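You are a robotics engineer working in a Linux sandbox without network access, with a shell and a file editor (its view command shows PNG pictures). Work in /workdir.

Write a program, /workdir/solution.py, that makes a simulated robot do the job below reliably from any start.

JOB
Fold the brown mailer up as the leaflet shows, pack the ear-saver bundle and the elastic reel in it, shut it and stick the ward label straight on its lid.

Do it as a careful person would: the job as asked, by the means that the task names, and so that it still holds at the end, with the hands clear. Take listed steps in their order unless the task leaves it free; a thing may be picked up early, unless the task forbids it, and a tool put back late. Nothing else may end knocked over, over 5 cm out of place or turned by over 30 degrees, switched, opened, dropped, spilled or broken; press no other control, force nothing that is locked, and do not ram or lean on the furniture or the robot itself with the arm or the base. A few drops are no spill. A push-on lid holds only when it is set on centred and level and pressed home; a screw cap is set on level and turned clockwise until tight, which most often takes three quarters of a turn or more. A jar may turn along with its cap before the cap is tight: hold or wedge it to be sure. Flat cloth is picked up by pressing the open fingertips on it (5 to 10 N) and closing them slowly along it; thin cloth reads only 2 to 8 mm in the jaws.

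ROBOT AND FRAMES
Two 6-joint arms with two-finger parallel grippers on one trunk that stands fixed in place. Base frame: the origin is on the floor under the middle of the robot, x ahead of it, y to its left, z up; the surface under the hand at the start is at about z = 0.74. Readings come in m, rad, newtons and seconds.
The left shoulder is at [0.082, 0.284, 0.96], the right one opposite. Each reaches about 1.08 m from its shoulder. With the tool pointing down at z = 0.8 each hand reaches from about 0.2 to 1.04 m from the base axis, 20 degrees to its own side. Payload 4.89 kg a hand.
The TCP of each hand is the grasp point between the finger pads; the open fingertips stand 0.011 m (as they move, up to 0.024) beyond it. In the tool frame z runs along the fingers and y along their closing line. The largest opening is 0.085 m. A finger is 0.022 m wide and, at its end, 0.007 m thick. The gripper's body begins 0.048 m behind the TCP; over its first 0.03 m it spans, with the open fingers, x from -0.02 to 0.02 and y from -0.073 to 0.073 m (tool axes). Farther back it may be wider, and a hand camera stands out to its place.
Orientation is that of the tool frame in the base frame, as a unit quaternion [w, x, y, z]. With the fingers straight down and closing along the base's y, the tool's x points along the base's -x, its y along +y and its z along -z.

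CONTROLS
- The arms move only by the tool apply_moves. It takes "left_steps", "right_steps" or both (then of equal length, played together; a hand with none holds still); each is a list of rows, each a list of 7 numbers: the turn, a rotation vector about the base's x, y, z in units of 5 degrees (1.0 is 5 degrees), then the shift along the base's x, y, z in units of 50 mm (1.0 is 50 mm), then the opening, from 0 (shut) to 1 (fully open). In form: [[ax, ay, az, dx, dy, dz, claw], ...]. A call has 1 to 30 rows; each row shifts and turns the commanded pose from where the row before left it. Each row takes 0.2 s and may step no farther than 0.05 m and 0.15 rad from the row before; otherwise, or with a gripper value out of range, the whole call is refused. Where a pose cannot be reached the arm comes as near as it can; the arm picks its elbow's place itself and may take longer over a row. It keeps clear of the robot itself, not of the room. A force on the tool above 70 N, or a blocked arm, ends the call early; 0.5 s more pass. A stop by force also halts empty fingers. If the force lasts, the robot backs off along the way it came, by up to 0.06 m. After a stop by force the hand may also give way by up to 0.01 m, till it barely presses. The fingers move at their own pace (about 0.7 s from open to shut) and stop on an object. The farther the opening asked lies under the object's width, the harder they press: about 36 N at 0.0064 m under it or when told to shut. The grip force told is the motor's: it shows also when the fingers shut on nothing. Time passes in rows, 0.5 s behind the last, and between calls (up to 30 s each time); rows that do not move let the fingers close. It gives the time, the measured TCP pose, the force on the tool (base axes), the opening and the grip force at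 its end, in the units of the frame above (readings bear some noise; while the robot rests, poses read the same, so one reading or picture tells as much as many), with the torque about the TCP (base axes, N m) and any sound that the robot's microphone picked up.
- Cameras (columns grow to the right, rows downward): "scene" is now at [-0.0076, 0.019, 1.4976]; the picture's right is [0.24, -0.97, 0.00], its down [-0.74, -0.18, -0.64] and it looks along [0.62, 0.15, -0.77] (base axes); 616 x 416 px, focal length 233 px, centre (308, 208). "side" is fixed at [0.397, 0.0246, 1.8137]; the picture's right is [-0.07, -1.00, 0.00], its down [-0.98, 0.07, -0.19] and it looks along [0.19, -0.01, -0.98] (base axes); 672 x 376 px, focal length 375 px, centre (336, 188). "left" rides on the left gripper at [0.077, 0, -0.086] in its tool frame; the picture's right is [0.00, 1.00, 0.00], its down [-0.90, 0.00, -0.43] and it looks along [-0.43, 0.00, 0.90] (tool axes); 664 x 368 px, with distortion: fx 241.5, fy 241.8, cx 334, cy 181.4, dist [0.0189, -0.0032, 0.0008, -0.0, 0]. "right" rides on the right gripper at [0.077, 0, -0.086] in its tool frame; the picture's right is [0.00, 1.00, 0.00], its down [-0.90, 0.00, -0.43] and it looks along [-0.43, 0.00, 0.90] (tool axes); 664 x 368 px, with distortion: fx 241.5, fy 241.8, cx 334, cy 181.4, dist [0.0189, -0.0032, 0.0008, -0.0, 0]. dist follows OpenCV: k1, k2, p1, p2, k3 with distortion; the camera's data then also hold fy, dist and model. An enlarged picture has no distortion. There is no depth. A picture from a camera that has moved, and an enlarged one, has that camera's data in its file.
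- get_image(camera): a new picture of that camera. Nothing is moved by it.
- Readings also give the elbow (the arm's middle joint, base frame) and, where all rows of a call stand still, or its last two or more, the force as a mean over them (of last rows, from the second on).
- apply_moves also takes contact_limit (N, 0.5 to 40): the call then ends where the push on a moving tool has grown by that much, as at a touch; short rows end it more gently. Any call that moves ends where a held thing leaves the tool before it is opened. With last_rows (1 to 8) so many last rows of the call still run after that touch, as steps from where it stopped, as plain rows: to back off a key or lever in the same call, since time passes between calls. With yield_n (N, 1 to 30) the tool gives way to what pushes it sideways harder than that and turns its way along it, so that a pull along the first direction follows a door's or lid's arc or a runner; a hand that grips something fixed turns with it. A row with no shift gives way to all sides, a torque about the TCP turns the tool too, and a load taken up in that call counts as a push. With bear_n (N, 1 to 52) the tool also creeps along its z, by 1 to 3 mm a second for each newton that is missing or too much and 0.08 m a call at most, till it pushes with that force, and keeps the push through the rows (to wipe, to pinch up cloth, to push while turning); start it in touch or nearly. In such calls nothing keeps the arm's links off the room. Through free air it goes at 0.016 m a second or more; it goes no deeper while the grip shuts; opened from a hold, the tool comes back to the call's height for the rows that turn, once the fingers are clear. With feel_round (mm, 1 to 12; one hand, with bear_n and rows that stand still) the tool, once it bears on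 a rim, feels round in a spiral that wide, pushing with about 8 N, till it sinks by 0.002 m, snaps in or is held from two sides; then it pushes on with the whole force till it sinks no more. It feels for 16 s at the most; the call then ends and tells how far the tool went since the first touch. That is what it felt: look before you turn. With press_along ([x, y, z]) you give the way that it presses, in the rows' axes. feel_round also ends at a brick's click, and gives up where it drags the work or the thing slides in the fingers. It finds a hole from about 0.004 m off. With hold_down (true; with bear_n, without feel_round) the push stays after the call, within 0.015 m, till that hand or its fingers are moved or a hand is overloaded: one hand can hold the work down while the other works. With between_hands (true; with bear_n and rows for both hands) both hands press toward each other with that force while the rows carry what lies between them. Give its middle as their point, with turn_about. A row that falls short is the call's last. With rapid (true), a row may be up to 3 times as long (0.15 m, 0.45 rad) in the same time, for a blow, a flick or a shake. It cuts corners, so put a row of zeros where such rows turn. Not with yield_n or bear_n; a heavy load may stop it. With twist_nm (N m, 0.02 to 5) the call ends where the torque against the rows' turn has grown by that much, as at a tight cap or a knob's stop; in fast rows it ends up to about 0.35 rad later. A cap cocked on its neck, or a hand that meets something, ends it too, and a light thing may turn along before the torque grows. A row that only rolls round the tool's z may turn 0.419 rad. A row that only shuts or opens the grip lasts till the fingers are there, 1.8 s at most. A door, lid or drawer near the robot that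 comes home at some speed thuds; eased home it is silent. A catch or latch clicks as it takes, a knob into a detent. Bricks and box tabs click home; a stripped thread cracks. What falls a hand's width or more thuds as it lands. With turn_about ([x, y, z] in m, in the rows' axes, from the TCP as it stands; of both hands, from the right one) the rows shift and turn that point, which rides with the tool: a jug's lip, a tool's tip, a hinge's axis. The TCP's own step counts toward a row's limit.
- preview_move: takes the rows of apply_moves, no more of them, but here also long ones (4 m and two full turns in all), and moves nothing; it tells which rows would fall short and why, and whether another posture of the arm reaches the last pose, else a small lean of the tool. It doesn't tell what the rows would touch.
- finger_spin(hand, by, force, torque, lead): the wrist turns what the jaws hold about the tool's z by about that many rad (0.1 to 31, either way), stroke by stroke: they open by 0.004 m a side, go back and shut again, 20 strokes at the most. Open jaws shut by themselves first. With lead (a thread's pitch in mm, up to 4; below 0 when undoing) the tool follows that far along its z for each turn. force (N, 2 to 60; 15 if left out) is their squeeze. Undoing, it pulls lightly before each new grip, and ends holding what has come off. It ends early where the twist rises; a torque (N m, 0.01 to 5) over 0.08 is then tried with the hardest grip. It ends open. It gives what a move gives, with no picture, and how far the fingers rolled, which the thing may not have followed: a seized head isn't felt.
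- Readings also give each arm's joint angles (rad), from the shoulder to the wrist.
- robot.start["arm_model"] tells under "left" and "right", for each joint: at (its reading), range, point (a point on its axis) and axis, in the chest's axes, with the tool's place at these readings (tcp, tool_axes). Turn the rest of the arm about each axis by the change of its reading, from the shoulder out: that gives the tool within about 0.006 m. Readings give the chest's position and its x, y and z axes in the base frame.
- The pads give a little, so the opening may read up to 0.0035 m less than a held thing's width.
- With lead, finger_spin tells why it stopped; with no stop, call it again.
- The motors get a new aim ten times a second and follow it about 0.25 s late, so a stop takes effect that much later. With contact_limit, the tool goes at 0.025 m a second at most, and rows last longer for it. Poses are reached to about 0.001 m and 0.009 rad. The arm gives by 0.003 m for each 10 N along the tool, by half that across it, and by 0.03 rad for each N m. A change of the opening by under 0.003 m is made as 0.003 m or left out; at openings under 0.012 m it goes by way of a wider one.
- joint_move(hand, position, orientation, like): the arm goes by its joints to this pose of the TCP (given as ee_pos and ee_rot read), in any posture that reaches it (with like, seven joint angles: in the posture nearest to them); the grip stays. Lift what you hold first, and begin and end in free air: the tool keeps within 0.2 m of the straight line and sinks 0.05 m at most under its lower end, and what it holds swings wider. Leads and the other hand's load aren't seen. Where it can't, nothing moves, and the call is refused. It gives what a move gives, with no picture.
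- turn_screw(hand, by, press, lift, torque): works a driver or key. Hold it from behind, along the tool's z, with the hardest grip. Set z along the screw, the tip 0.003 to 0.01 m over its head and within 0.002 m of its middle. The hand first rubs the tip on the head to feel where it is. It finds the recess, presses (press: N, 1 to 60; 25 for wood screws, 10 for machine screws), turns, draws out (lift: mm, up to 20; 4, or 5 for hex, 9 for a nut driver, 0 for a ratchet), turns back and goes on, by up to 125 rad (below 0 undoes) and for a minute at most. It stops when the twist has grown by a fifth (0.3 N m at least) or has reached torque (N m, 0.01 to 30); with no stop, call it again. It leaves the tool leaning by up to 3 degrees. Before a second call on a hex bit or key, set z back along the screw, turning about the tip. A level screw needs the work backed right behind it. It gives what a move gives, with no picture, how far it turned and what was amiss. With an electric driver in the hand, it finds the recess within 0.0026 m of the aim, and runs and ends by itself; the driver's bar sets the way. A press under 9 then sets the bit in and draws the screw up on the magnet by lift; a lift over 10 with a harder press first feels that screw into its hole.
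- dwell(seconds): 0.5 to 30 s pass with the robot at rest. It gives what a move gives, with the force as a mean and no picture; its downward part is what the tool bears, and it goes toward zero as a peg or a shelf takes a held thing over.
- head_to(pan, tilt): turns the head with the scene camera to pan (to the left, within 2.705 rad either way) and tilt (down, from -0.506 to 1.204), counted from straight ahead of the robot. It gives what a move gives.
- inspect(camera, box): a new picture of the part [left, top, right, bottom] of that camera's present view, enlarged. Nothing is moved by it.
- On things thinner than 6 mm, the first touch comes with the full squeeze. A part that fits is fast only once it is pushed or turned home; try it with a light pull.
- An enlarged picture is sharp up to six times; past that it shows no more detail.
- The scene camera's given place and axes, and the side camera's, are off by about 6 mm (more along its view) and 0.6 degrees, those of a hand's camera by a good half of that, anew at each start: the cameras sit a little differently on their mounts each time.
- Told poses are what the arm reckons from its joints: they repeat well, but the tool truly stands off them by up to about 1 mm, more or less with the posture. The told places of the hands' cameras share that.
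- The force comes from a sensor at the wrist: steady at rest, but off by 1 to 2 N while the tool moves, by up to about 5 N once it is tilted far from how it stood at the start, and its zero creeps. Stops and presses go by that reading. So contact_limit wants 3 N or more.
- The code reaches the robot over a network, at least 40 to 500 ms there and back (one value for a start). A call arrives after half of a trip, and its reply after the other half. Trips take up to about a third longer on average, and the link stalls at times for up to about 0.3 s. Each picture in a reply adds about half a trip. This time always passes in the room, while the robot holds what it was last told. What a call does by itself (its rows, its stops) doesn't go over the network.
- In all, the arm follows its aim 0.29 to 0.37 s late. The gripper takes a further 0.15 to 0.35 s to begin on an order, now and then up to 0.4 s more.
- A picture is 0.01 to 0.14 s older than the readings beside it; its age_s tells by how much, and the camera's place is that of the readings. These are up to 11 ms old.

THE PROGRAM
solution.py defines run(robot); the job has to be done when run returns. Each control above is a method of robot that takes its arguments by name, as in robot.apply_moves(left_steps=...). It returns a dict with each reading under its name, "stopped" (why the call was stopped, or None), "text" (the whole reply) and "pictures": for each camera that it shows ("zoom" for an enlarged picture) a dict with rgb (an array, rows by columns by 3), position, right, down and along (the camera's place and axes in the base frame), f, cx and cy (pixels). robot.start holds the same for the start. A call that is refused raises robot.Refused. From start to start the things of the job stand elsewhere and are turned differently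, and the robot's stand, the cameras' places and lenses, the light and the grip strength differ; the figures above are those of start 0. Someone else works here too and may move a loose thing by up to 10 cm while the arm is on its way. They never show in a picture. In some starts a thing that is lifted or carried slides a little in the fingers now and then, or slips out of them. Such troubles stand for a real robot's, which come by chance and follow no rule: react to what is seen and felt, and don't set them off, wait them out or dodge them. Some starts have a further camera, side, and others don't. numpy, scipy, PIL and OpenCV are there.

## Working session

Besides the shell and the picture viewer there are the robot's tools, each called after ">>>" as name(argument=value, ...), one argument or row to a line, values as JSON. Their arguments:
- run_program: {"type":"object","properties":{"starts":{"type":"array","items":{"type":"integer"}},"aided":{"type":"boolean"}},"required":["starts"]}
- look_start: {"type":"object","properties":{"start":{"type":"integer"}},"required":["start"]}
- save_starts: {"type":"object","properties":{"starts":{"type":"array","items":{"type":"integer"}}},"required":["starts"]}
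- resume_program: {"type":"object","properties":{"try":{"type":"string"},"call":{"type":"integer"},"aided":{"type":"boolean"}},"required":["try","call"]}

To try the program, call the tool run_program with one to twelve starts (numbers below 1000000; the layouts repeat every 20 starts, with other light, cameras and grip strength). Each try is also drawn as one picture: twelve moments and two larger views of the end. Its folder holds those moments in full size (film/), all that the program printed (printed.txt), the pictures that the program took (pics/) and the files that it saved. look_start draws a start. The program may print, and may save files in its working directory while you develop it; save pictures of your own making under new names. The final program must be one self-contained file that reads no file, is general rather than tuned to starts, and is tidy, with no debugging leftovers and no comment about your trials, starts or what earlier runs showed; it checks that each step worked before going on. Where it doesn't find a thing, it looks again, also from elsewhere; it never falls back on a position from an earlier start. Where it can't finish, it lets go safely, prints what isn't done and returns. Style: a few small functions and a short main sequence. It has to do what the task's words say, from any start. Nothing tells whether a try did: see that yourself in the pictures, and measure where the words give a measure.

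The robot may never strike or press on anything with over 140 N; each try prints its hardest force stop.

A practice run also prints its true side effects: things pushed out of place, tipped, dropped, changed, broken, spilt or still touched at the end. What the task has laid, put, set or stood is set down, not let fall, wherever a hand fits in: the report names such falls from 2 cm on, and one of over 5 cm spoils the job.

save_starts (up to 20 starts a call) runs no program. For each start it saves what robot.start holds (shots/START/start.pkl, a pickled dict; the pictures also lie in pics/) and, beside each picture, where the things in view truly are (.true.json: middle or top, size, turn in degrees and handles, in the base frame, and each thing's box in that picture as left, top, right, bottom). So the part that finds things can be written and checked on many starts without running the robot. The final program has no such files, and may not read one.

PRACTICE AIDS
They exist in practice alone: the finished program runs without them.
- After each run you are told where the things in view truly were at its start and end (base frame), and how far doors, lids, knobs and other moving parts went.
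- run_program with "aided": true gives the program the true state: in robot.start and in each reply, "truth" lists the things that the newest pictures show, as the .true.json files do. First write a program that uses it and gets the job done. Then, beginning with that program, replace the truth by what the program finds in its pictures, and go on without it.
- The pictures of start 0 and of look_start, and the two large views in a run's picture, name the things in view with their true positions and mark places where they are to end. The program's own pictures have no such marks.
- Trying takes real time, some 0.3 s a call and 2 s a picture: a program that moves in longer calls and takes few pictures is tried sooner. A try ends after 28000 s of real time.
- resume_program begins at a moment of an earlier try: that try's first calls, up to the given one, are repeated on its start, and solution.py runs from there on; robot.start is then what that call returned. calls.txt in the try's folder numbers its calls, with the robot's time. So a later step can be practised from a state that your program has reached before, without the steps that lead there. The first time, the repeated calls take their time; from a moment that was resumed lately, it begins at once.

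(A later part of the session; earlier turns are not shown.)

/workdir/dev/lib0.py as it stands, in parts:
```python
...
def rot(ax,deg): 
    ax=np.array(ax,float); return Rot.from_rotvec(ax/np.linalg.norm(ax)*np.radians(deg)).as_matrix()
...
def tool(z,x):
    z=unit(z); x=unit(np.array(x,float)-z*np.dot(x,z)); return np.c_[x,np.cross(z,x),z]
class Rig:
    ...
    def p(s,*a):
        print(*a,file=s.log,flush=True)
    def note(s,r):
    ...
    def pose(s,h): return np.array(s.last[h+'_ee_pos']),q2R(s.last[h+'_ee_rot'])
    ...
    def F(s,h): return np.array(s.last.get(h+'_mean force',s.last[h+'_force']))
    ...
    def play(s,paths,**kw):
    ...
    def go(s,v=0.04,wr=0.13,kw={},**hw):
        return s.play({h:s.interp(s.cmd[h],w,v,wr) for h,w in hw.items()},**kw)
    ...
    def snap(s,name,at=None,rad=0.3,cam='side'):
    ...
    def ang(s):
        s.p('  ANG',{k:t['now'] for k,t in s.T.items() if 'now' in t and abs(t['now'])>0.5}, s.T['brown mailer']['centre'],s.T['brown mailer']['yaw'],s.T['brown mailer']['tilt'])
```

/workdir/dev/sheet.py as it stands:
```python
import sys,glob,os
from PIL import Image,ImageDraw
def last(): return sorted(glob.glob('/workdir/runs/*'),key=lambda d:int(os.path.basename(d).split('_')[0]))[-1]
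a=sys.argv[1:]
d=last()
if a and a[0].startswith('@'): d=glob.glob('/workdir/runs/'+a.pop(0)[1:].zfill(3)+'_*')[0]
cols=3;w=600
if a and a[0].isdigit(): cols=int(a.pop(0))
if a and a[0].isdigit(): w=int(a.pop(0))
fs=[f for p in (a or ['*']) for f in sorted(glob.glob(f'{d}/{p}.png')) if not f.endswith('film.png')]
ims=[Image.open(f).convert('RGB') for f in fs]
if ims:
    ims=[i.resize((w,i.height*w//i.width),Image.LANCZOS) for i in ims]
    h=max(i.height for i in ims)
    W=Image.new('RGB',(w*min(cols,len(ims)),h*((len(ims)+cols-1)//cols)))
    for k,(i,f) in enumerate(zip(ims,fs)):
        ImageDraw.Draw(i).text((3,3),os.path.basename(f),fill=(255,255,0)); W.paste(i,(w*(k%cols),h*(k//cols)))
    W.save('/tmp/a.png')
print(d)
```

```bash
cd /workdir; d=$(python3 dev/sheet.py 2 700); cat $d/log.txt | cut -c1-400; cat $d/calls.txt; ls $d/pics
```

```text
a t=2.6 | l e=[ 0.1132 -0.4132 -0.4   ] F=[0.4 0.1 0.9] w=0.0853 | r e=[-0.2478 -0.1522  0.    ] F=[-1.1  0.4  0.7] w=0.0
time: 2.6
left_ee_pos: [0.5859, -0.1122, 0.8896]
left_ee_rot: [0.133, 0.378, 0.915, -0.055]
left_force: [0.4, 0.1, 0.9]
left_ft_torque: [0.01, 0.07, -0.01]
left_width: 0.0853
left_grasp_force: 0.0
left_joint angles: [0.593, 0.607, 0.0, 1.546, 2.438, 1.517, -0.183]
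left_elbow: [0.257, 0.279, 1.309]
right_ee_pos: [0.7906, -0.317, 0.89]
right_ee_rot: [0.0, -0.382, 0.924, -0.001]
right_force: [-1.1, 0.4, 0.7]
right_ft_torque: [-0.06, -0.14, 0.01]
right_width: 0.0
right_grasp_force: 22.3
right_joint angles: [-0.042, 0.679, 0.0, 1.309, 1.99, 1.573, -0.827]
right_elbow: [0.327, -0.424, 1.2911]
left joints allow a turn about the tool's z of: [2.793, -3.142]
right joints allow a turn about the tool's z of: [3.84, -2.094]
chest position: [-0.0, 0.0001, 0.96]
chest axes: [[1.0, 0.0, 0.0001], [0.0, 1.0, -0.0001], [-0.0001, 0.0001, 1.0]]
head pan, tilt: [-0.049, 0.86] [] 5.25797176361084 ['brown mailer', 'ear-saver bundle', 'brown mailer inside', 'elastic reel', 'ward label', 'brown mailer right inner wall', 'brown mailer right wall top', 'brown mailer back wall', 'brown mailer front wall', 'brown mailer left outer wall', 'brown mailer right outer wall', 'brown mailer left back ear', 'brown mailer left front ear', 'brown mailer le
b t=4.2 | l e=[ 0.0132 -0.1132 -0.6   ] F=[ 0.4 -0.2  1.1] w=0.0853 | r e=[ 0.4522 -0.2522 -0.2   ] F=[-0.3 -0.2  1.1] w=0.0
STOP stopped in row 8 (right hand): the force on the tool changed by as much as was asked; the commanded pose now lies on the row's line, as far along as the tool got
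c t=6.7 | l e=[ 0.1132 -0.0132 -0.4   ] F=[ 0.4 -0.2  1.1] w=0.0853 | r e=[0. 0. 0.] F=[-0.1  0.3  1.9] w=0.0
time: 6.7
left_ee_pos: [0.5859, -0.1118, 0.7696]
left_ee_rot: [0.133, 0.378, 0.914, -0.056]
left_force: [0.4, -0.2, 1.1]
left_ft_torque: [0.05, 0.06, 0.02]
left_width: 0.0853
left_grasp_force: 0.0
left_joint angles: [0.593, 0.789, 0.0, 1.6, 2.674, 1.515, -0.183]
left_elbow: [0.3057, 0.2458, 1.2589]
right_ee_pos: [0.7911, -0.3172, 0.7639]
right_ee_rot: [0.0, -0.382, 0.924, -0.001]
right_force: [-0.1, 0.3, 1.9]
right_ft_torque: [-0.03, -0.02, 0.01]
right_width: 0.0
right_grasp_force: 22.2
right_joint angles: [-0.042, 0.836, 0.0, 1.389, 2.225, 1.573, -0.827]
right_elbow: [0.3749, -0.4262, 1.2448]
right joints allow a turn about the tool's z of: [3.84, -2.094]
chest position: [-0.0, 0.0001, 0.96]
chest axes: [[1.0, 0.0, 0.0], [0.0, 1.0, 0.0], [0.0, 0.0, 1.0]]
head pan, tilt: [-0.049, 0.86]
stopped in row 8 (right hand): the force on the tool changed by as much as was asked; the commanded pose now lies on the row's line, as far along as the tool got
c2 t=8.3 | l e=[ 0.1132 -0.0132 -0.4   ] F=[ 0.42 -0.14  1.1 ] w=0.0853 | r e=[0. 0. 0.] F=[-0.07  0.3   1.59] w=0.0
[ 0.7911 -0.3172  0.7639]
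d t=9.6 | l e=[ 0.0132 -0.0132 -0.3   ] F=[ 0.6 -0.1  1.1] w=0.0853 | r e=[0. 0. 2.] F=[-1.2 -0.3  5.7] w=0.0
[ 0.7911 -0.3172  0.7639]
d2 t=11.2 | l e=[ 0.0132  0.0868 -0.3   ] F=[ 0.38 -0.15  1.09] w=0.0853 | r e=[0. 0. 2.] F=[-1.32  0.11  5.52] w=0.0
[ 0.7911 -0.3172  0.7639]
d3 t=12.8 | l e=[ 0.0132 -0.0132 -0.3   ] F=[ 0.37 -0.14  1.14] w=0.0853 | r e=[0. 0. 2.] F=[-1.31  0.05  5.54] w=0.0
[ 0.7911 -0.3172  0.7639]
STOP stopped in row 7 (left hand): the force on the tool changed by as much as was asked; the commanded pose now lies on the row's line, as far along as the tool got
e t=15.1 | l e=[0. 0. 0.] F=[ 0.  -0.5  1.7] w=0.0853 | r e=[-0.1  0.   2. ] F=[-0.3  0.1  1.8] w=0.0
[ 0.5856 -0.1122  0.7568] [ 0.791  -0.3172  0.7639]
f t=17.6 | l e=[ 2.1 -1.5 -0.8] F=[-4.54  4.33 16.17] w=0.0861 | r e=[-0.3  0.1  2.4] F=[-0.05  0.29  1.44] w=0.0
time: 17.6
left_ee_pos: [0.5877, -0.1137, 0.756]
left_ee_rot: [0.133, 0.378, 0.915, -0.055]
left_force: [-6.0, 5.1, 19.9]
left_mean force: [-4.54, 4.33, 16.17]
left_still pressing with: 20
left_ft_torque: [0.2, 0.19, 0.01]
left_width: 0.0861
left_grasp_force: 1.2
left_joint angles: [0.593, 0.817, 0.0, 1.59, 2.691, 1.515, -0.183]
left_elbow: [0.3127, 0.2412, 1.2509]
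right_ee_pos: [0.7908, -0.3171, 0.7643]
right_ee_rot: [0.0, -0.382, 0.924, -0.001]
right_force: [0.3, 0.5, 1.5]
right_mean force: [-0.05, 0.29, 1.44]
right_ft_torque: [-0.07, 0.04, 0.02]
right_width: 0.0
right_grasp_force: 22.5
right_joint angles: [-0.042, 0.836, 0.0, 1.389, 2.225, 1.573, -0.827]
right_elbow: [0.3749, -0.4262, 1.2448]
left joints allow a turn about the tool's z of: [2.793, -3.142]
chest position: [-0.0004, 0.0003, 0.96]
chest axes: [[1.0, 0.0, 0.0005], [0.0, 1.0, -0.0002], [-0.0005, 0.0002, 1.0]]
head pan, tilt: [-0.049, 0.86]
1 2.6 s apply_moves
2 4.2 s apply_moves
3 6.7 s apply_moves
4 8.3 s apply_moves
5 9.6 s apply_moves
6 11.2 s apply_moves
7 12.8 s apply_moves
8 15.1 s apply_moves
9 17.6 s apply_moves
10 18.0 s inspect
11 18.8 s get_image
12 19.6 s get_image
13 20.1 s inspect
14 20.8 s get_image
15 21.5 s inspect
000_left.json
000_left.png
000_right.json
000_right.png
000_scene.json
000_scene.png
000_side.json
000_side.png
012_zoom.json
012_zoom.png
014_left.json
014_left.png
015_left.json
015_left.png
016_zoom.json
016_zoom.png
017_right.json
017_right.png
018_zoom.json
018_zoom.png
```

View /tmp/a.png

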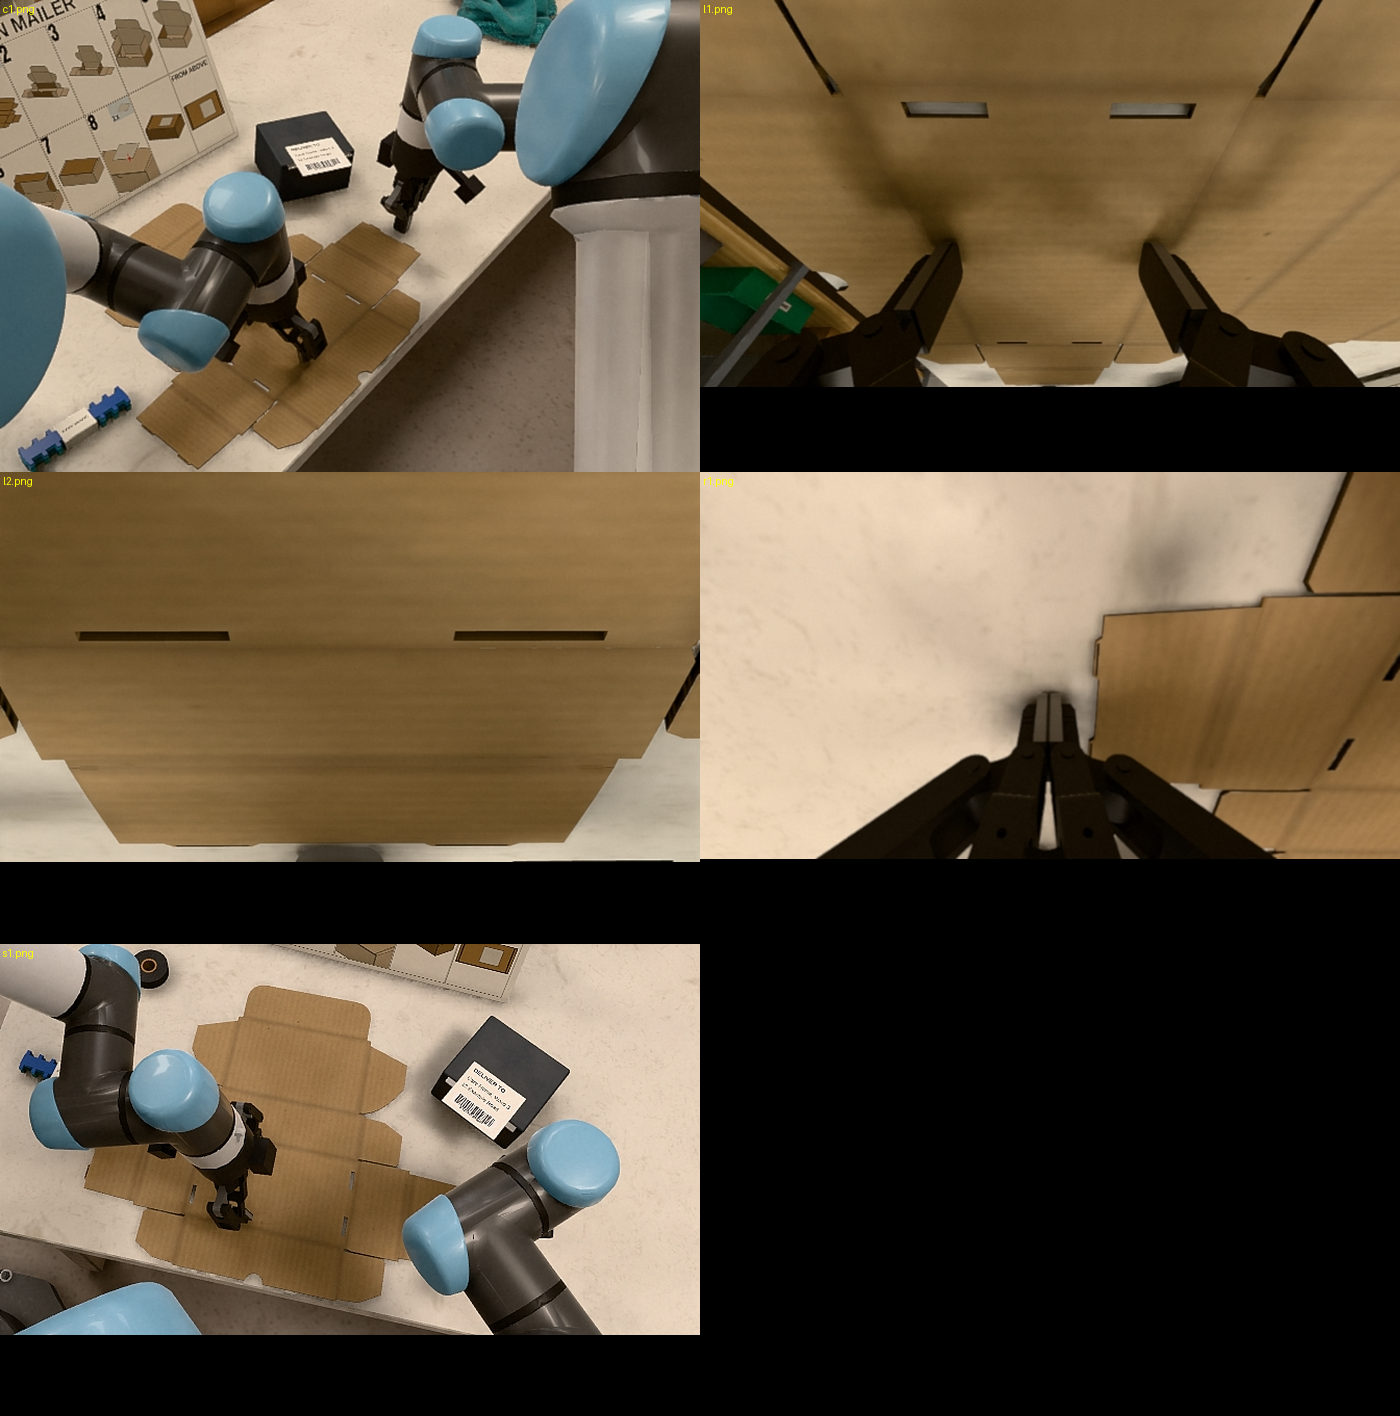

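```bash
cd /workdir/dev; cat > e2.py <<'E'
def run(robot):
    g=Rig(robot)
    m=g.T['brown mailer']; C=np.array([*m['centre'][:2],0.74]); M=rot(Z,m['yaw'])
    W=lambda x,y,z: C+M@np.array([x,y,z])/1e3
    D=lambda *v: M@np.array(v,float)
    RL=tool(-Z,D(0,-1,0)); RR=tool(-Z,D(0,-1,0))
    tip=lambda p,R: (p-R[:,2]*0.024,R,0)
    def st(tag):
        p,R=g.pose('right'); g.p(tag,'tip',(p+R[:,2]*0.024-C)@M*1e3,'F',g.F('right')@M-F0,'FL',g.F('left')@M); g.ang()
    r=g.go(left=[(W(-40,0,150),RL,1),(W(-40,0,16),RL,1)],right=[tip(W(245,0,150),RR),tip(W(245,0,10),RR)])
    g.play({'left':[g.cmd['left']]*8},bear_n=25,hold_down=True)
    g.go(right=[tip(W(245,0,0.8),RR)],v=0.004)
    g.play({'right':[g.cmd['right']]*3}); F0=g.F('right')@M
    g.snap('s0',W(100,0,50),0.3)
    g.go(right=[tip(W(232,0,0.8),RR)],v=0.002,kw=dict(contact_limit=3)); st('touch')
    p,R=g.pose('right'); x0=((p-C)@M*1e3)[0]
    g.go(right=[tip(W(x0-1.5,0,0.8),RR)]); st('push')
    r0=x0-7.5-173
    for a in (5,10,20,30):
        rr=r0-1.5
        g.go(right=[tip(W(173+7.5+rr*np.cos(np.radians(a)),0,0.8+rr*np.sin(np.radians(a))),RR)],v=0.003); st(a)
    g.snap('s1',W(170,0,30),0.1,cam='right')
    g.go(right=[tip(W(260,0,35),RR)]); st('off')
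    robot.dwell(seconds=3); g.snap('s2',W(100,0,50),0.3); st('off2')
E
./mk lib0.py e2.py
```

```text
(no output)
```

>>> run_program(
  starts=[1],
  aided=true,
)

```text
start 1: the program ran to its end; ended at 27 s after 16 calls; force stops 0; side effects: sp mailer is still touched; picture: runs/004_start1/film.png
truly, at the start (base frame, m): brown mailer middle [0.607, -0.133, 0.741], turned -45.0 degrees; ear-saver bundle middle [0.463, 0.137, 0.749], turned -53.0 degrees; brown mailer inside top [0.609, -0.13, 0.743], turned -45.0 degrees; elastic reel middle [0.637, 0.224, 0.749], turned 166.0 degrees; ward label middle [0.874, -0.198, 0.815], turned -75.0 degrees; brown mailer front wall middle [0.544, -0.195, 0.741], turned to 0.0 degrees (shut 90.0, open 0.0); brown mailer right front ear middle [0.633, -0.283, 0.741], turned to -0.0 degrees (shut 90.0, open 0.0); brown mailer right outer wall middle [0.702, -0.229, 0.741], turned to -0.0 degrees (shut 90.0, open 0.0); brown mailer left front ear middle [0.457, -0.106, 0.741], turned to -0.0 degrees (shut 90.0, open 0.0); brown mailer right wall top middle [0.726, -0.253, 0.741], turned to 0.0 degrees (shut 90.0, open 0.0); brown mailer left lid wing middle [0.649, 0.072, 0.741], turned to 0.0 degrees (shut 90.0, open 0.0); brown mailer right inner wall middle [0.751, -0.278, 0.741], turned to 0.0 degrees (shut 90.0, open 0.0); brown mailer left back ear middle [0.58, 0.017, 0.741], turned to 0.0 degrees (shut 90.0, open 0.0); brown mailer left outer wall middle [0.511, -0.037, 0.741], turned to -0.0 degrees (shut 90.0, open 0.0); brown mailer back wall middle [0.669, -0.071, 0.741], turned to -0.0 degrees (shut 90.0, open 0.0); brown mailer right back ear middle [0.756, -0.16, 0.741], turned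 to 0.0 degrees (shut 90.0, open 0.0)
truly, at the end (base frame, m): brown mailer middle [0.607, -0.133, 0.741], turned -45.0 degrees; ear-saver bundle middle [0.463, 0.137, 0.749], turned -53.0 degrees; brown mailer inside top [0.609, -0.13, 0.743], turned -45.0 degrees; elastic reel middle [0.637, 0.224, 0.749], turned 166.0 degrees; ward label middle [0.874, -0.198, 0.815], turned -75.0 degrees; brown mailer right inner wall middle [0.751, -0.278, 0.742], turned to 0.3 degrees (shut 90.0, open 0.0); brown mailer back wall middle [0.669, -0.071, 0.741], turned to 0.0 degrees (shut 90.0, open 0.0); brown mailer left outer wall middle [0.511, -0.037, 0.741], turned to 0.0 degrees (shut 90.0, open 0.0); brown mailer front wall middle [0.544, -0.195, 0.741], turned to 0.0 degrees (shut 90.0, open 0.0); brown mailer right wall top middle [0.726, -0.254, 0.742], turned to 0.1 degrees (shut 90.0, open 0.0); brown mailer left back ear middle [0.58, 0.017, 0.741], turned to 0.0 degrees (shut 90.0, open 0.0); brown mailer left front ear middle [0.457, -0.106, 0.742], turned to 0.0 degrees (shut 90.0, open 0.0); brown mailer left wall top middle [0.487, -0.013, 0.742], turned to -0.0 degrees (shut 90.0, open 0.0); brown mailer right outer wall middle [0.702, -0.229, 0.741], turned to 0.0 degrees (shut 90.0, open 0.0); brown mailer left inner wall middle [0.463, 0.012, 0.742], turned to -0.0 degrees (shut 90.0, open 0.0); brown mailer right front ear middle [0.633, -0.283, 0.742], turned to 0.0 degrees (shut 90.0, open 0.0)
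truly, parts that move: brown mailer front wall turns from 90 (shut) to 0 (open) degrees: 0 at the start, 0 to 0 on the way, 0 at the end; brown mailer right front ear turns from 90 (shut) to 0 (open) degrees: -0 at the start, -0 to -0 on the way, 0 at the end; brown mailer right outer wall turns from 90 (shut) to 0 (open) degrees: -0 at the start, -0 to 1.9 on the way, 0 at the end; brown mailer left front ear turns from 90 (shut) to 0 (open) degrees: -0 at the start, -0 to -0 on the way, 0 at the end; brown mailer right wall top turns from 90 (shut) to 0 (open) degrees: 0 at the start, 0 to 11.2 on the way, 0.1 at the end; brown mailer left lid wing turns from 90 (shut) to 0 (open) degrees: 0 at the start, 0 to 0 on the way, 0 at the end; brown mailer right inner wall turns from 90 (shut) to 0 (open) degrees: 0 at the start, 0 to 11.2 on the way, 0.3 at the end; brown mailer left back ear turns from 90 (shut) to 0 (open) degrees: 0 at the start, 0 to 0 on the way, 0 at the end
```

```bash
cd /workdir; d=$(python3 dev/sheet.py 2 600 s1 s2); cat $d/log.txt | cut -c1-400
```

```text
STOP stopped in row 5 (right hand): the force on the tool changed by as much as was asked; the commanded pose now lies on the row's line, as far along as the tool got
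touch tip [239.0205  -0.2385   2.    ] F [ 0.1909 -0.0636  0.75  ] FL [-4.1012  0.9899 23.4   ]
  ANG {} [0.607, -0.133, 0.741] -45.0 0
push tip [238.8002  -0.2124   0.4002] F [4.2214 0.8556 1.15  ] FL [-4.6669  1.1314 23.5   ]
  ANG {} [0.607, -0.133, 0.741] -45.0 0
5 tip [239.2846  -0.2932   4.2002] F [ 4.7164  1.492  -0.75  ] FL [-4.3134  1.0607 23.7   ]
  ANG {'right outer wall': 0.8, 'right wall top': 1.0, 'right inner wall': 0.9} [0.607, -0.133, 0.741] -45.0 0
10 tip [238.7189  -0.2932   9.5002] F [ 4.9285  1.7041 -1.25  ] FL [-4.5255  0.8485 23.6   ]
  ANG {'right outer wall': 1.8, 'right wall top': 2.4, 'right inner wall': 2.2} [0.607, -0.133, 0.741] -45.0 0
20 tip [236.4298  -0.3822  19.4005] F [7.0499 1.1384 0.35  ] FL [-4.5255  0.5657 23.9   ]
  ANG {'right outer wall': 1.9, 'right wall top': 6.6, 'right inner wall': 6.6} [0.607, -0.133, 0.741] -45.0 0
30 tip [232.5407  -0.453   29.6005] F [ 6.6963  0.7849 -0.15  ] FL [-4.3134  1.2021 23.6   ]
  ANG {'right outer wall': 1.9, 'right wall top': 11.2, 'right inner wall': 11.2} [0.607, -0.133, 0.741] -45.0 0
off tip [260.4878   0.1417  33.5002] F [ 0.2616 -0.2758 -0.65  ] FL [-3.9598  1.1314 23.8   ]
  ANG {} [0.607, -0.133, 0.741] -45.0 0
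off2 tip [260.4878   0.1417  33.5002] F [ 0.2616 -0.2758 -0.65  ] FL [-3.9598  1.1314 23.8   ]
  ANG {} [0.607, -0.133, 0.741] -45.0 0
```

View /tmp/a.png

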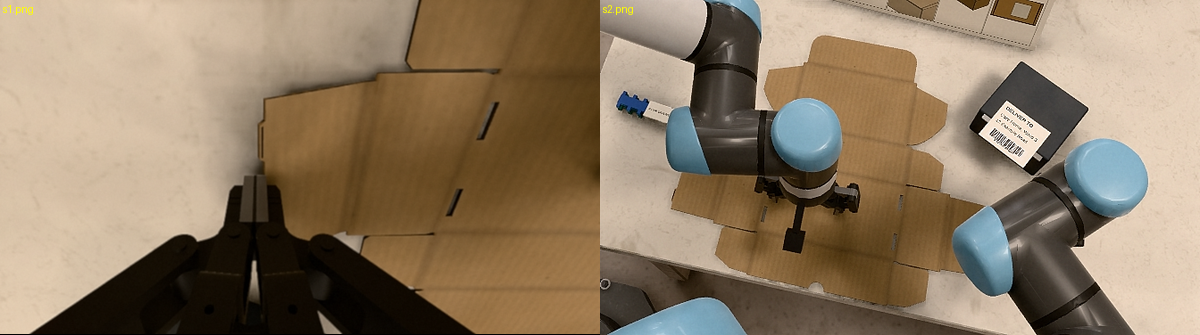

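```bash
cd /workdir/dev; cat > e3.py <<'E'
def run(robot):
    g=Rig(robot)
    m=g.T['brown mailer']; C=np.array([*m['centre'][:2],0.74]); M=rot(Z,m['yaw'])
    W=lambda x,y,z: C+M@np.array([x,y,z])/1e3
    D=lambda *v: M@np.array(v,float)
    RL=tool(D(0.5,0,-1),D(-1,0,0)); RR=tool(D(-0.3,0,-1),D(1,0,0))
    tip=lambda p,R: (p-R[:,2]*0.024,R,0)
    def st(tag):
        g.play({'right':[g.cmd['right']]*3})
        p,R=g.pose('right'); g.p(tag,'tip',((p+R[:,2]*0.024-C)@M*1e3).round(1),'F',(g.F('right')@M-F0).round(2),g.T['front wall']['now'],g.T['brown mailer']['centre'],g.T['brown mailer']['yaw'])
    r=g.go(left=[(W(-90,0,150),RL,1),(W(-90,0,22),RL,1)],right=[tip(W(60,-135,150),RR),tip(W(60,-135,15),RR)])
    g.play({'left':[g.cmd['left']]*8},bear_n=30,hold_down=True,press_along=[0,0,-1])
    z0=0.8+3.2
    g.go(right=[tip(W(60,-135,z0),RR)],v=0.004)
    g.play({'right':[g.cmd['right']]*3}); F0=g.F('right')@M
    g.snap('s0',W(0,0,50),0.3)
    g.go(right=[tip(W(60,-120,z0),RR)],v=0.002,kw=dict(contact_limit=3)); st('touch')
    p,R=g.pose('right'); y0=((p-C)@M*1e3)[1]
    r0=-y0-7.5-56.5
    def arc(a,rr): return tip(W(60,-(56.5+7.5+rr*np.cos(np.radians(a))),z0+rr*np.sin(np.radians(a))),RR)
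    g.go(right=[arc(0,r0-1.5)]); st('push')
    for a in (10,20,30,45,60):
        g.go(right=[arc(a-5,r0-1.5),arc(a,r0-1.5)],v=0.003); st(a)
    g.go(right=[arc(70,r0-5),arc(80,r0-10)],v=0.004); st(80)
    cur=80
    for a in (90,75,60,45,30,90,105,120,105,90,75,60,120,135,150,135,120,105,90,75):
        g.go(right=[arc(b,r0-10) for b in np.linspace(cur,a,1+int(np.ceil(abs(a-cur)/5)))[1:]],v=0.006); cur=a; st(a)
    g.snap('s1',W(0,0,50),0.3)
    robot.dwell(seconds=10); st('later')
    robot.dwell(seconds=30); st('later')
E
./mk lib0.py e3.py
```

```text
(no output)
```

>>> run_program(
  starts=[1],
  aided=true,
)

```text
start 1: the program ran to its end; ended at 154 s after 66 calls; force stops 0; side effects: sp mailer is still touched; picture: runs/005_start1/film.png
truly, at the start (base frame, m): brown mailer middle [0.607, -0.133, 0.741], turned -45.0 degrees; ear-saver bundle middle [0.463, 0.137, 0.749], turned -53.0 degrees; brown mailer inside top [0.609, -0.13, 0.743], turned -45.0 degrees; elastic reel middle [0.637, 0.224, 0.749], turned 166.0 degrees; ward label middle [0.874, -0.198, 0.815], turned -75.0 degrees; brown mailer front wall middle [0.544, -0.195, 0.741], turned to 0.0 degrees (shut 90.0, open 0.0); brown mailer right front ear middle [0.633, -0.283, 0.741], turned to -0.0 degrees (shut 90.0, open 0.0); brown mailer right outer wall middle [0.702, -0.229, 0.741], turned to -0.0 degrees (shut 90.0, open 0.0); brown mailer left front ear middle [0.457, -0.106, 0.741], turned to -0.0 degrees (shut 90.0, open 0.0); brown mailer right wall top middle [0.726, -0.253, 0.741], turned to 0.0 degrees (shut 90.0, open 0.0); brown mailer left lid wing middle [0.649, 0.072, 0.741], turned to 0.0 degrees (shut 90.0, open 0.0); brown mailer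 right inner wall middle [0.751, -0.278, 0.741], turned to 0.0 degrees (shut 90.0, open 0.0); brown mailer left back ear middle [0.58, 0.017, 0.741], turned to 0.0 degrees (shut 90.0, open 0.0); brown mailer left outer wall middle [0.511, -0.037, 0.741], turned to -0.0 degrees (shut 90.0, open 0.0); brown mailer back wall middle [0.669, -0.071, 0.741], turned to -0.0 degrees (shut 90.0, open 0.0); brown mailer right back ear middle [0.756, -0.16, 0.741], turned to 0.0 degrees (shut 90.0, open 0.0)
truly, at the end (base frame, m): brown mailer middle [0.608, -0.134, 0.741], turned -45.0 degrees; ear-saver bundle middle [0.463, 0.137, 0.749], turned -53.0 degrees; brown mailer inside top [0.611, -0.131, 0.743], turned -45.0 degrees; elastic reel middle [0.637, 0.224, 0.749], turned 166.0 degrees; ward label middle [0.874, -0.198, 0.815], turned -75.0 degrees; brown mailer left outer wall middle [0.513, -0.038, 0.742], turned to 0.2 degrees (shut 90.0, open 0.0); brown mailer left wall top middle [0.488, -0.014, 0.742], turned to -0.0 degrees (shut 90.0, open 0.0); brown mailer left front ear middle [0.459, -0.107, 0.742], turned to 0.0 degrees (shut 90.0, open 0.0); brown mailer right front ear middle [0.635, -0.284, 0.742], turned to -0.0 degrees (shut 90.0, open 0.0); brown mailer left back ear middle [0.581, 0.016, 0.742], turned to 0.1 degrees (shut 90.0, open 0.0); brown mailer front wall middle [0.546, -0.196, 0.742], turned to 0.5 degrees (shut 90.0, open 0.0); brown mailer left inner wall middle [0.464, 0.011, 0.742], turned to -0.0 degrees (shut 90.0, open 0.0); brown mailer back wall middle [0.671, -0.072, 0.742], turned to 0.0 degrees (shut 90.0, open 0.0); brown mailer right outer wall middle [0.703, -0.229, 0.742], turned to -0.0 degrees (shut 90.0, open 0.0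); brown mailer right wall top middle [0.728, -0.254, 0.742], turned to -0.0 degrees (shut 90.0, open 0.0); brown mailer right inner wall middle [0.752, -0.278, 0.742], turned to 0.0 degrees (shut 90.0, open 0.0)
truly, parts that move: brown mailer front wall turns from 90 (shut) to 0 (open) degrees: 0 at the start, 0 to 0.6 on the way, 0.5 at the end; brown mailer right front ear turns from 90 (shut) to 0 (open) degrees: -0 at the start, -0 to -0 on the way, -0 at the end; brown mailer right outer wall turns from 90 (shut) to 0 (open) degrees: -0 at the start, -0 to -0 on the way, -0 at the end; brown mailer left front ear turns from 90 (shut) to 0 (open) degrees: -0 at the start, -0 to -0 on the way, 0 at the end; brown mailer right wall top turns from 90 (shut) to 0 (open) degrees: 0 at the start, 0 to 0 on the way, -0 at the end; brown mailer left lid wing turns from 90 (shut) to 0 (open) degrees: 0 at the start, 0 to 0.1 on the way, 0.1 at the end; brown mailer right inner wall turns from 90 (shut) to 0 (open) degrees: 0 at the start, 0 to 0 on the way, 0 at the end; brown mailer left back ear turns from 90 (shut) to 0 (open) degrees: 0 at the start, 0 to 0.1 on the way, 0.1 at the end
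```

```bash
cd /workdir; d=$(python3 dev/sheet.py 2 600 s0 s1); cat $d/log.txt | cut -c1-200
```

```text
STOP stopped in row 8 (right hand): the force on the tool changed by as much as was asked; the commanded pose now lies on the row's line, as far along as the tool got
touch tip [  59.4 -124.8    5.2] F [-0.41 -0.37  0.51] 0.1 [0.607, -0.133, 0.741] -45.0
push tip [  60.5 -124.     4. ] F [-1.43 -3.55  2.08] 0.0 [0.607, -0.133, 0.741] -45.0
10 tip [  60.4 -122.1   14.2] F [-1.1  -0.27 -0.71] 0.6 [0.607, -0.133, 0.741] -45.0
20 tip [  60.6 -119.1   23.7] F [-0.37 -0.13 -0.61] 0.6 [0.608, -0.133, 0.741] -45.0
30 tip [  60.6 -115.2   33.6] F [-0.55  0.31 -0.2 ] 0.6 [0.608, -0.133, 0.741] -45.0
45 tip [  60.8 -106.1   45.9] F [-1.09 -0.    0.24] 0.6 [0.608, -0.133, 0.741] -45.0
60 tip [ 60.9 -93.8  55.4] F [-1.02 -0.37  0.17] 0.6 [0.608, -0.133, 0.741] -45.0
80 tip [ 60.3 -73.5  54.2] F [-0.63 -0.62  0.02] 0.6 [0.608, -0.134, 0.741] -45.0
90 tip [ 60.8 -64.6  55.3] F [-0.13 -0.97 -0.02] 0.6 [0.608, -0.134, 0.741] -45.0
75 tip [ 60.6 -77.2  53. ] F [-1.42  1.18 -0.19] 0.6 [0.608, -0.134, 0.741] -45.0
60 tip [ 60.5 -89.9  48.5] F [-0.89  0.89  0.45] 0.6 [0.608, -0.134, 0.741] -45.0
45 tip [  60.7 -100.1   40.1] F [-0.48  0.54  0.27] 0.6 [0.608, -0.134, 0.741] -45.0
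30 tip [  60.9 -108.3   29.7] F [-0.62  0.22  0.37] 0.6 [0.608, -0.134, 0.741] -45.0
90 tip [ 60.5 -64.6  55.1] F [-0.99  0.1  -0.25] 0.6 [0.608, -0.134, 0.741] -45.0
105 tip [ 61.  -51.3  53. ] F [-0.81 -0.41 -0.11] 0.6 [0.608, -0.134, 0.741] -45.0
120 tip [ 60.6 -38.7  48.4] F [-0.23 -0.33  0.41] 0.6 [0.608, -0.134, 0.741] -45.0
105 tip [ 60.8 -50.9  52.8] F [-1.1   0.38 -0.22] 0.6 [0.608, -0.134, 0.741] -45.0
90 tip [ 60.1 -64.2  55.4] F [-0.83  0.24  0.2 ] 0.6 [0.608, -0.134, 0.741] -45.0
75 tip [ 60.4 -77.4  53.2] F [-0.56  0.81 -0.74] 0.6 [0.608, -0.134, 0.741] -45.0
60 tip [ 60.9 -89.8  48.5] F [-0.73  0.8   0.42] 0.6 [0.608, -0.134, 0.741] -45.0
120 tip [ 60.6 -39.5  48.1] F [-0.61  0.06 -0.55] 0.6 [0.608, -0.134, 0.741] -45.0
135 tip [ 60.6 -28.4  40.1] F [-0.42  0.39  1.  ] 0.6 [0.608, -0.134, 0.741] -45.0
150 tip [ 60.8 -20.6  29.5] F [-0.77  0.06 -0.17] 0.6 [0.608, -0.134, 0.741] -45.0
135 tip [ 60.6 -28.1  40. ] F [-0.89  0.74 -0.4 ] 0.6 [0.608, -0.134, 0.741] -45.0
120 tip [ 60.6 -39.2  47.8] F [-0.69  0.35 -0.25] 0.6 [0.608, -0.134, 0.741] -45.0
105 tip [ 60.7 -51.4  52.9] F [-0.13  0.77 -0.14] 0.6 [0.608, -0.134, 0.741] -45.0
90 tip [ 60.  -64.3  55.1] F [-0.29  0.63 -0.39] 0.6 [0.608, -0.134, 0.741] -45.0
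75 tip [ 60.2 -77.5  53. ] F [-0.72 -0.13  0.24] 0.6 [0.608, -0.134, 0.741] -45.0
later tip [ 60.3 -77.6  53. ] F [-0.79 -0.16  0.19] 0.5 [0.608, -0.134, 0.741] -45.0
later tip [ 60.3 -77.6  53. ] F [-0.92 -0.18  0.16] 0.5 [0.608, -0.134, 0.741] -45.0
```

View /tmp/a.png

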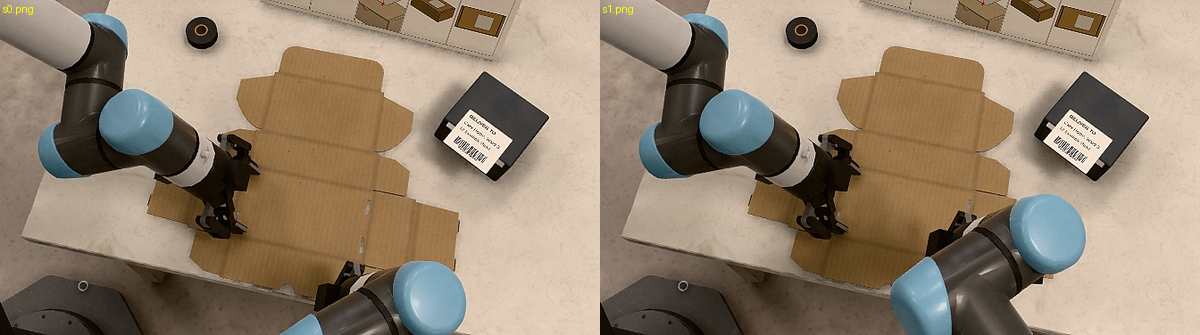

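```bash
cd /workdir/dev; sed -i 's/print(\*a,file=s.log,flush=True)/print(*a,file=s.log,flush=True); s.t0=getattr(s,"t0",time.time())/' lib0.py; cat > e3.py <<'E'
def run(robot):
    g=Rig(robot); t0=time.time()
    m=g.T['brown mailer']; C=np.array([*m['centre'][:2],0.74]); M=rot(Z,m['yaw'])
    W=lambda x,y,z: C+M@np.array([x,y,z])/1e3
    D=lambda *v: M@np.array(v,float)
    RL=tool(-Z,D(-1,0,0)); RR=tool(-Z,D(1,0,0))
    tip=lambda p,R: (p-R[:,2]*0.024,R,0)
    def st(tag):
        p,R=g.pose('right'); g.p(tag,'tip',((p+R[:,2]*0.024-C)@M*1e3).round(1),'F',(g.F('right')@M-F0).round(2),g.T['front wall']['now'],g.last['time'],round(time.time()-t0))
    r=g.go(left=[(W(-80,10,150),RL,0.3),(W(-80,10,28),RL,0.3)],right=[tip(W(70,-133,150),RR),tip(W(70,-133,10),RR)])
    g.play({'left':[g.cmd['left']]*5},bear_n=25,hold_down=True)
    z0=0.3
    g.go(right=[tip(W(70,-133,z0),RR)],v=0.004)
    F0=g.F('right')@M
    g.snap('s0',W(0,0,50),0.3)
    g.go(right=[tip(W(70,-120,z0),RR)],v=0.002,kw=dict(contact_limit=3)); st('touch')
    p,R=g.pose('right'); y0=((p-C)@M*1e3)[1]
    r0=-y0-7.5-56.5
    def arc(a,rr): return tip(W(70,-(56.5+7.5+rr*np.cos(np.radians(a))),z0+rr*np.sin(np.radians(a))),RR)
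    g.go(right=[arc(0,r0-2)]); st('push')
    for a in (10,20,30,45,60):
        g.go(right=[arc(a-5,r0-2),arc(a,r0-2)],v=0.004); st(a)
        if g.T['front wall']['now']<3: return
    g.go(right=[arc(70,r0-5),arc(80,r0-10)],v=0.006); st(80)
    cur=80
    for a in (90,70,50,40,120,100,80,60,160,130,110,90,70):
        g.go(right=[arc(b,r0-10) for b in np.linspace(cur,a,1+int(np.ceil(abs(a-cur)/10)))[1:]],v=0.01); cur=a; st(a)
    g.snap('s1',W(0,0,50),0.3)
    robot.dwell(seconds=10); g.play({'right':[g.cmd['right']]}); st('later')
E
./mk lib0.py e3.py
```

```text
(no output)
```

>>> run_program(
  starts=[1],
  aided=true,
)

```text
start 1: the program ran to its end; ended at 15 s after 7 calls; force stops 0; side effects: sp mailer is still touched; picture: runs/006_start1/film.png
truly, at the start (base frame, m): brown mailer middle [0.607, -0.133, 0.741], turned -45.0 degrees; ear-saver bundle middle [0.463, 0.137, 0.749], turned -53.0 degrees; brown mailer inside top [0.609, -0.13, 0.743], turned -45.0 degrees; elastic reel middle [0.637, 0.224, 0.749], turned 166.0 degrees; ward label middle [0.874, -0.198, 0.815], turned -75.0 degrees; brown mailer front wall middle [0.544, -0.195, 0.741], turned to 0.0 degrees (shut 90.0, open 0.0); brown mailer right front ear middle [0.633, -0.283, 0.741], turned to -0.0 degrees (shut 90.0, open 0.0); brown mailer right outer wall middle [0.702, -0.229, 0.741], turned to -0.0 degrees (shut 90.0, open 0.0); brown mailer left front ear middle [0.457, -0.106, 0.741], turned to -0.0 degrees (shut 90.0, open 0.0); brown mailer right wall top middle [0.726, -0.253, 0.741], turned to 0.0 degrees (shut 90.0, open 0.0); brown mailer left lid wing middle [0.649, 0.072, 0.741], turned to 0.0 degrees (shut 90.0, open 0.0); brown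 mailer right inner wall middle [0.751, -0.278, 0.741], turned to 0.0 degrees (shut 90.0, open 0.0); brown mailer left back ear middle [0.58, 0.017, 0.741], turned to 0.0 degrees (shut 90.0, open 0.0); brown mailer left outer wall middle [0.511, -0.037, 0.741], turned to -0.0 degrees (shut 90.0, open 0.0); brown mailer back wall middle [0.669, -0.071, 0.741], turned to -0.0 degrees (shut 90.0, open 0.0); brown mailer right back ear middle [0.756, -0.16, 0.741], turned to 0.0 degrees (shut 90.0, open 0.0)
truly, at the end (base frame, m): brown mailer middle [0.607, -0.133, 0.741], turned -45.0 degrees; ear-saver bundle middle [0.463, 0.137, 0.749], turned -53.0 degrees; brown mailer inside top [0.61, -0.13, 0.743], turned -45.0 degrees; elastic reel middle [0.637, 0.224, 0.749], turned 166.0 degrees; ward label middle [0.874, -0.198, 0.815], turned -75.0 degrees; brown mailer left outer wall middle [0.511, -0.037, 0.741], turned to 0.0 degrees (shut 90.0, open 0.0); brown mailer right front ear middle [0.633, -0.283, 0.742], turned to 0.0 degrees (shut 90.0, open 0.0); brown mailer front wall middle [0.545, -0.195, 0.742], turned to 0.0 degrees (shut 90.0, open 0.0); brown mailer left back ear middle [0.58, 0.017, 0.741], turned to 0.0 degrees (shut 90.0, open 0.0); brown mailer left wall top middle [0.487, -0.013, 0.742], turned to -0.0 degrees (shut 90.0, open 0.0); brown mailer left front ear middle [0.457, -0.106, 0.742], turned to 0.0 degrees (shut 90.0, open 0.0); brown mailer back wall middle [0.669, -0.071, 0.741], turned to 0.0 degrees (shut 90.0, open 0.0); brown mailer left inner wall middle [0.463, 0.012, 0.742], turned to -0.0 degrees (shut 90.0, open 0.0); brown mailer right outer wall middle [0.702, -0.229, 0.742], turned to 0.0 degrees (shut 90.0, open 0.0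); brown mailer right wall top middle [0.727, -0.254, 0.742], turned to -0.0 degrees (shut 90.0, open 0.0); brown mailer left lid wing middle [0.649, 0.072, 0.742], turned to 0.0 degrees (shut 90.0, open 0.0)
truly, parts that move: brown mailer front wall turns from 90 (shut) to 0 (open) degrees: 0 at the start, 0 to 0 on the way, 0 at the end; brown mailer right front ear turns from 90 (shut) to 0 (open) degrees: -0 at the start, -0 to -0 on the way, 0 at the end; brown mailer right outer wall turns from 90 (shut) to 0 (open) degrees: -0 at the start, -0 to -0 on the way, 0 at the end; brown mailer left front ear turns from 90 (shut) to 0 (open) degrees: -0 at the start, -0 to -0 on the way, 0 at the end; brown mailer right wall top turns from 90 (shut) to 0 (open) degrees: 0 at the start, 0 to 0 on the way, -0 at the end; brown mailer left lid wing turns from 90 (shut) to 0 (open) degrees: 0 at the start, 0 to 0 on the way, 0 at the end; brown mailer right inner wall turns from 90 (shut) to 0 (open) degrees: 0 at the start, 0 to 0 on the way, 0 at the end; brown mailer left back ear turns from 90 (shut) to 0 (open) degrees: 0 at the start, 0 to 0 on the way, 0 at the end
```

```bash
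cd /workdir; d=$(python3 dev/sheet.py 2 600 s0 s1); cat $d/log.txt | cut -c1-200
```

```text
STOP stopped in row 7 (right hand): the force on the tool changed by as much as was asked; the commanded pose now lies on the row's line, as far along as the tool got
touch tip [  69.5 -122.8    2.6] F [-0.92  1.34  2.9 ] 0.0 12.0 29
push tip [  69.6 -122.7    1.8] F [-2.62 -3.61 10.1 ] -0.0 13.2 33
10 tip [  70.1 -121.7    7.9] F [ 0.57  0.14 -1.2 ] 0.0 15.0 39
```

```bash
cd /workdir/dev; cat > e4.py <<'E'
import os
def variant(n):
    for i in range(n):
        try: os.close(os.open(f'/tmp/var_{TAG}_{i}',os.O_CREAT|os.O_EXCL)); return i
        except FileExistsError: pass
    return 0
TAG='e4'
def run(robot):
    g=Rig(robot); t0=time.time(); V=variant(3); g.p('variant',V,os.getcwd(),time.ctime())
    m=g.T['brown mailer']; C=np.array([*m['centre'][:2],0.74]); M=rot(Z,m['yaw'])
    W=lambda x,y,z: C+M@np.array([x,y,z])/1e3
    D=lambda *v: M@np.array(v,float)
    RL=tool(-Z,D(-1,0,0))
    if V==0: RR=tool(D(0,0.1,-1),D(1,0,0)); w=1; off=np.array([0,0.0425,0.011])
    if V==1: RR=tool(-Z,D(0,-1,0)); w=0; off=np.array([-0.011,0,0.024])
    if V==2: RR=tool(D(0,0.4,-1),D(1,0,0)); w=0; off=np.array([0,-0.007,0.024])
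    tip=lambda p,R=RR: (p-R@off,R,w)
    def st(tag):
        p,R=g.pose('right'); g.p(tag,'tip',((p+R@off-C)@M*1e3).round(1),'F',(g.F('right')@M-F0).round(2),g.T['front wall']['now'],g.last['time'],round(time.time()-t0))
    r=g.go(left=[(W(-80,10,150),RL,0.3),(W(-80,10,28),RL,0.3)],right=[tip(W(80,-123,150)),tip(W(80,-123,6))])
    F0=g.F('right')@M
    g.play({'left':[g.cmd['left']]*4},bear_n=25,hold_down=True)
    g.go(right=[tip(W(80,-123,-1.5))],v=0.003); st('table')
    p,R=g.pose('right'); z0=(p+R@off-C)[2]*1e3+0.0
    g.snap('s0',g.cmd['right'][0]+RR@off,0.02,cam='right')
    g.go(right=[tip(W(80,-122,z0))]); st('up')
    g.go(right=[tip(W(80,-117,z0))],v=0.002); st('push')
    r0=119.3-56.5
    def arc(a,rr): return tip(W(80,-(56.5+rr*np.cos(np.radians(a))),z0+rr*np.sin(np.radians(a))))
    for a in (10,30,60):
        g.go(right=[arc(b,r0-2.3) for b in {10:(5,10),30:(17,24,30),60:(37,45,52,60)}[a]],v=0.005); st(a)
        if g.T['front wall']['now']<3: return
    g.go(right=[arc(70,r0-5),arc(80,r0-10)],v=0.006); st(80)
    cur=80
    for a in [(90,70,40),(120,90,60),(160,120,90)][V]:
        g.go(right=[arc(b,r0-10) for b in np.linspace(cur,a,1+int(np.ceil(abs(a-cur)/10)))[1:]],v=0.01); cur=a; st(a)
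    robot.dwell(seconds=4); g.play({'right':[g.cmd['right']]}); st('later')
E
./mk lib0.py e4.py
```

```text
(no output)
```

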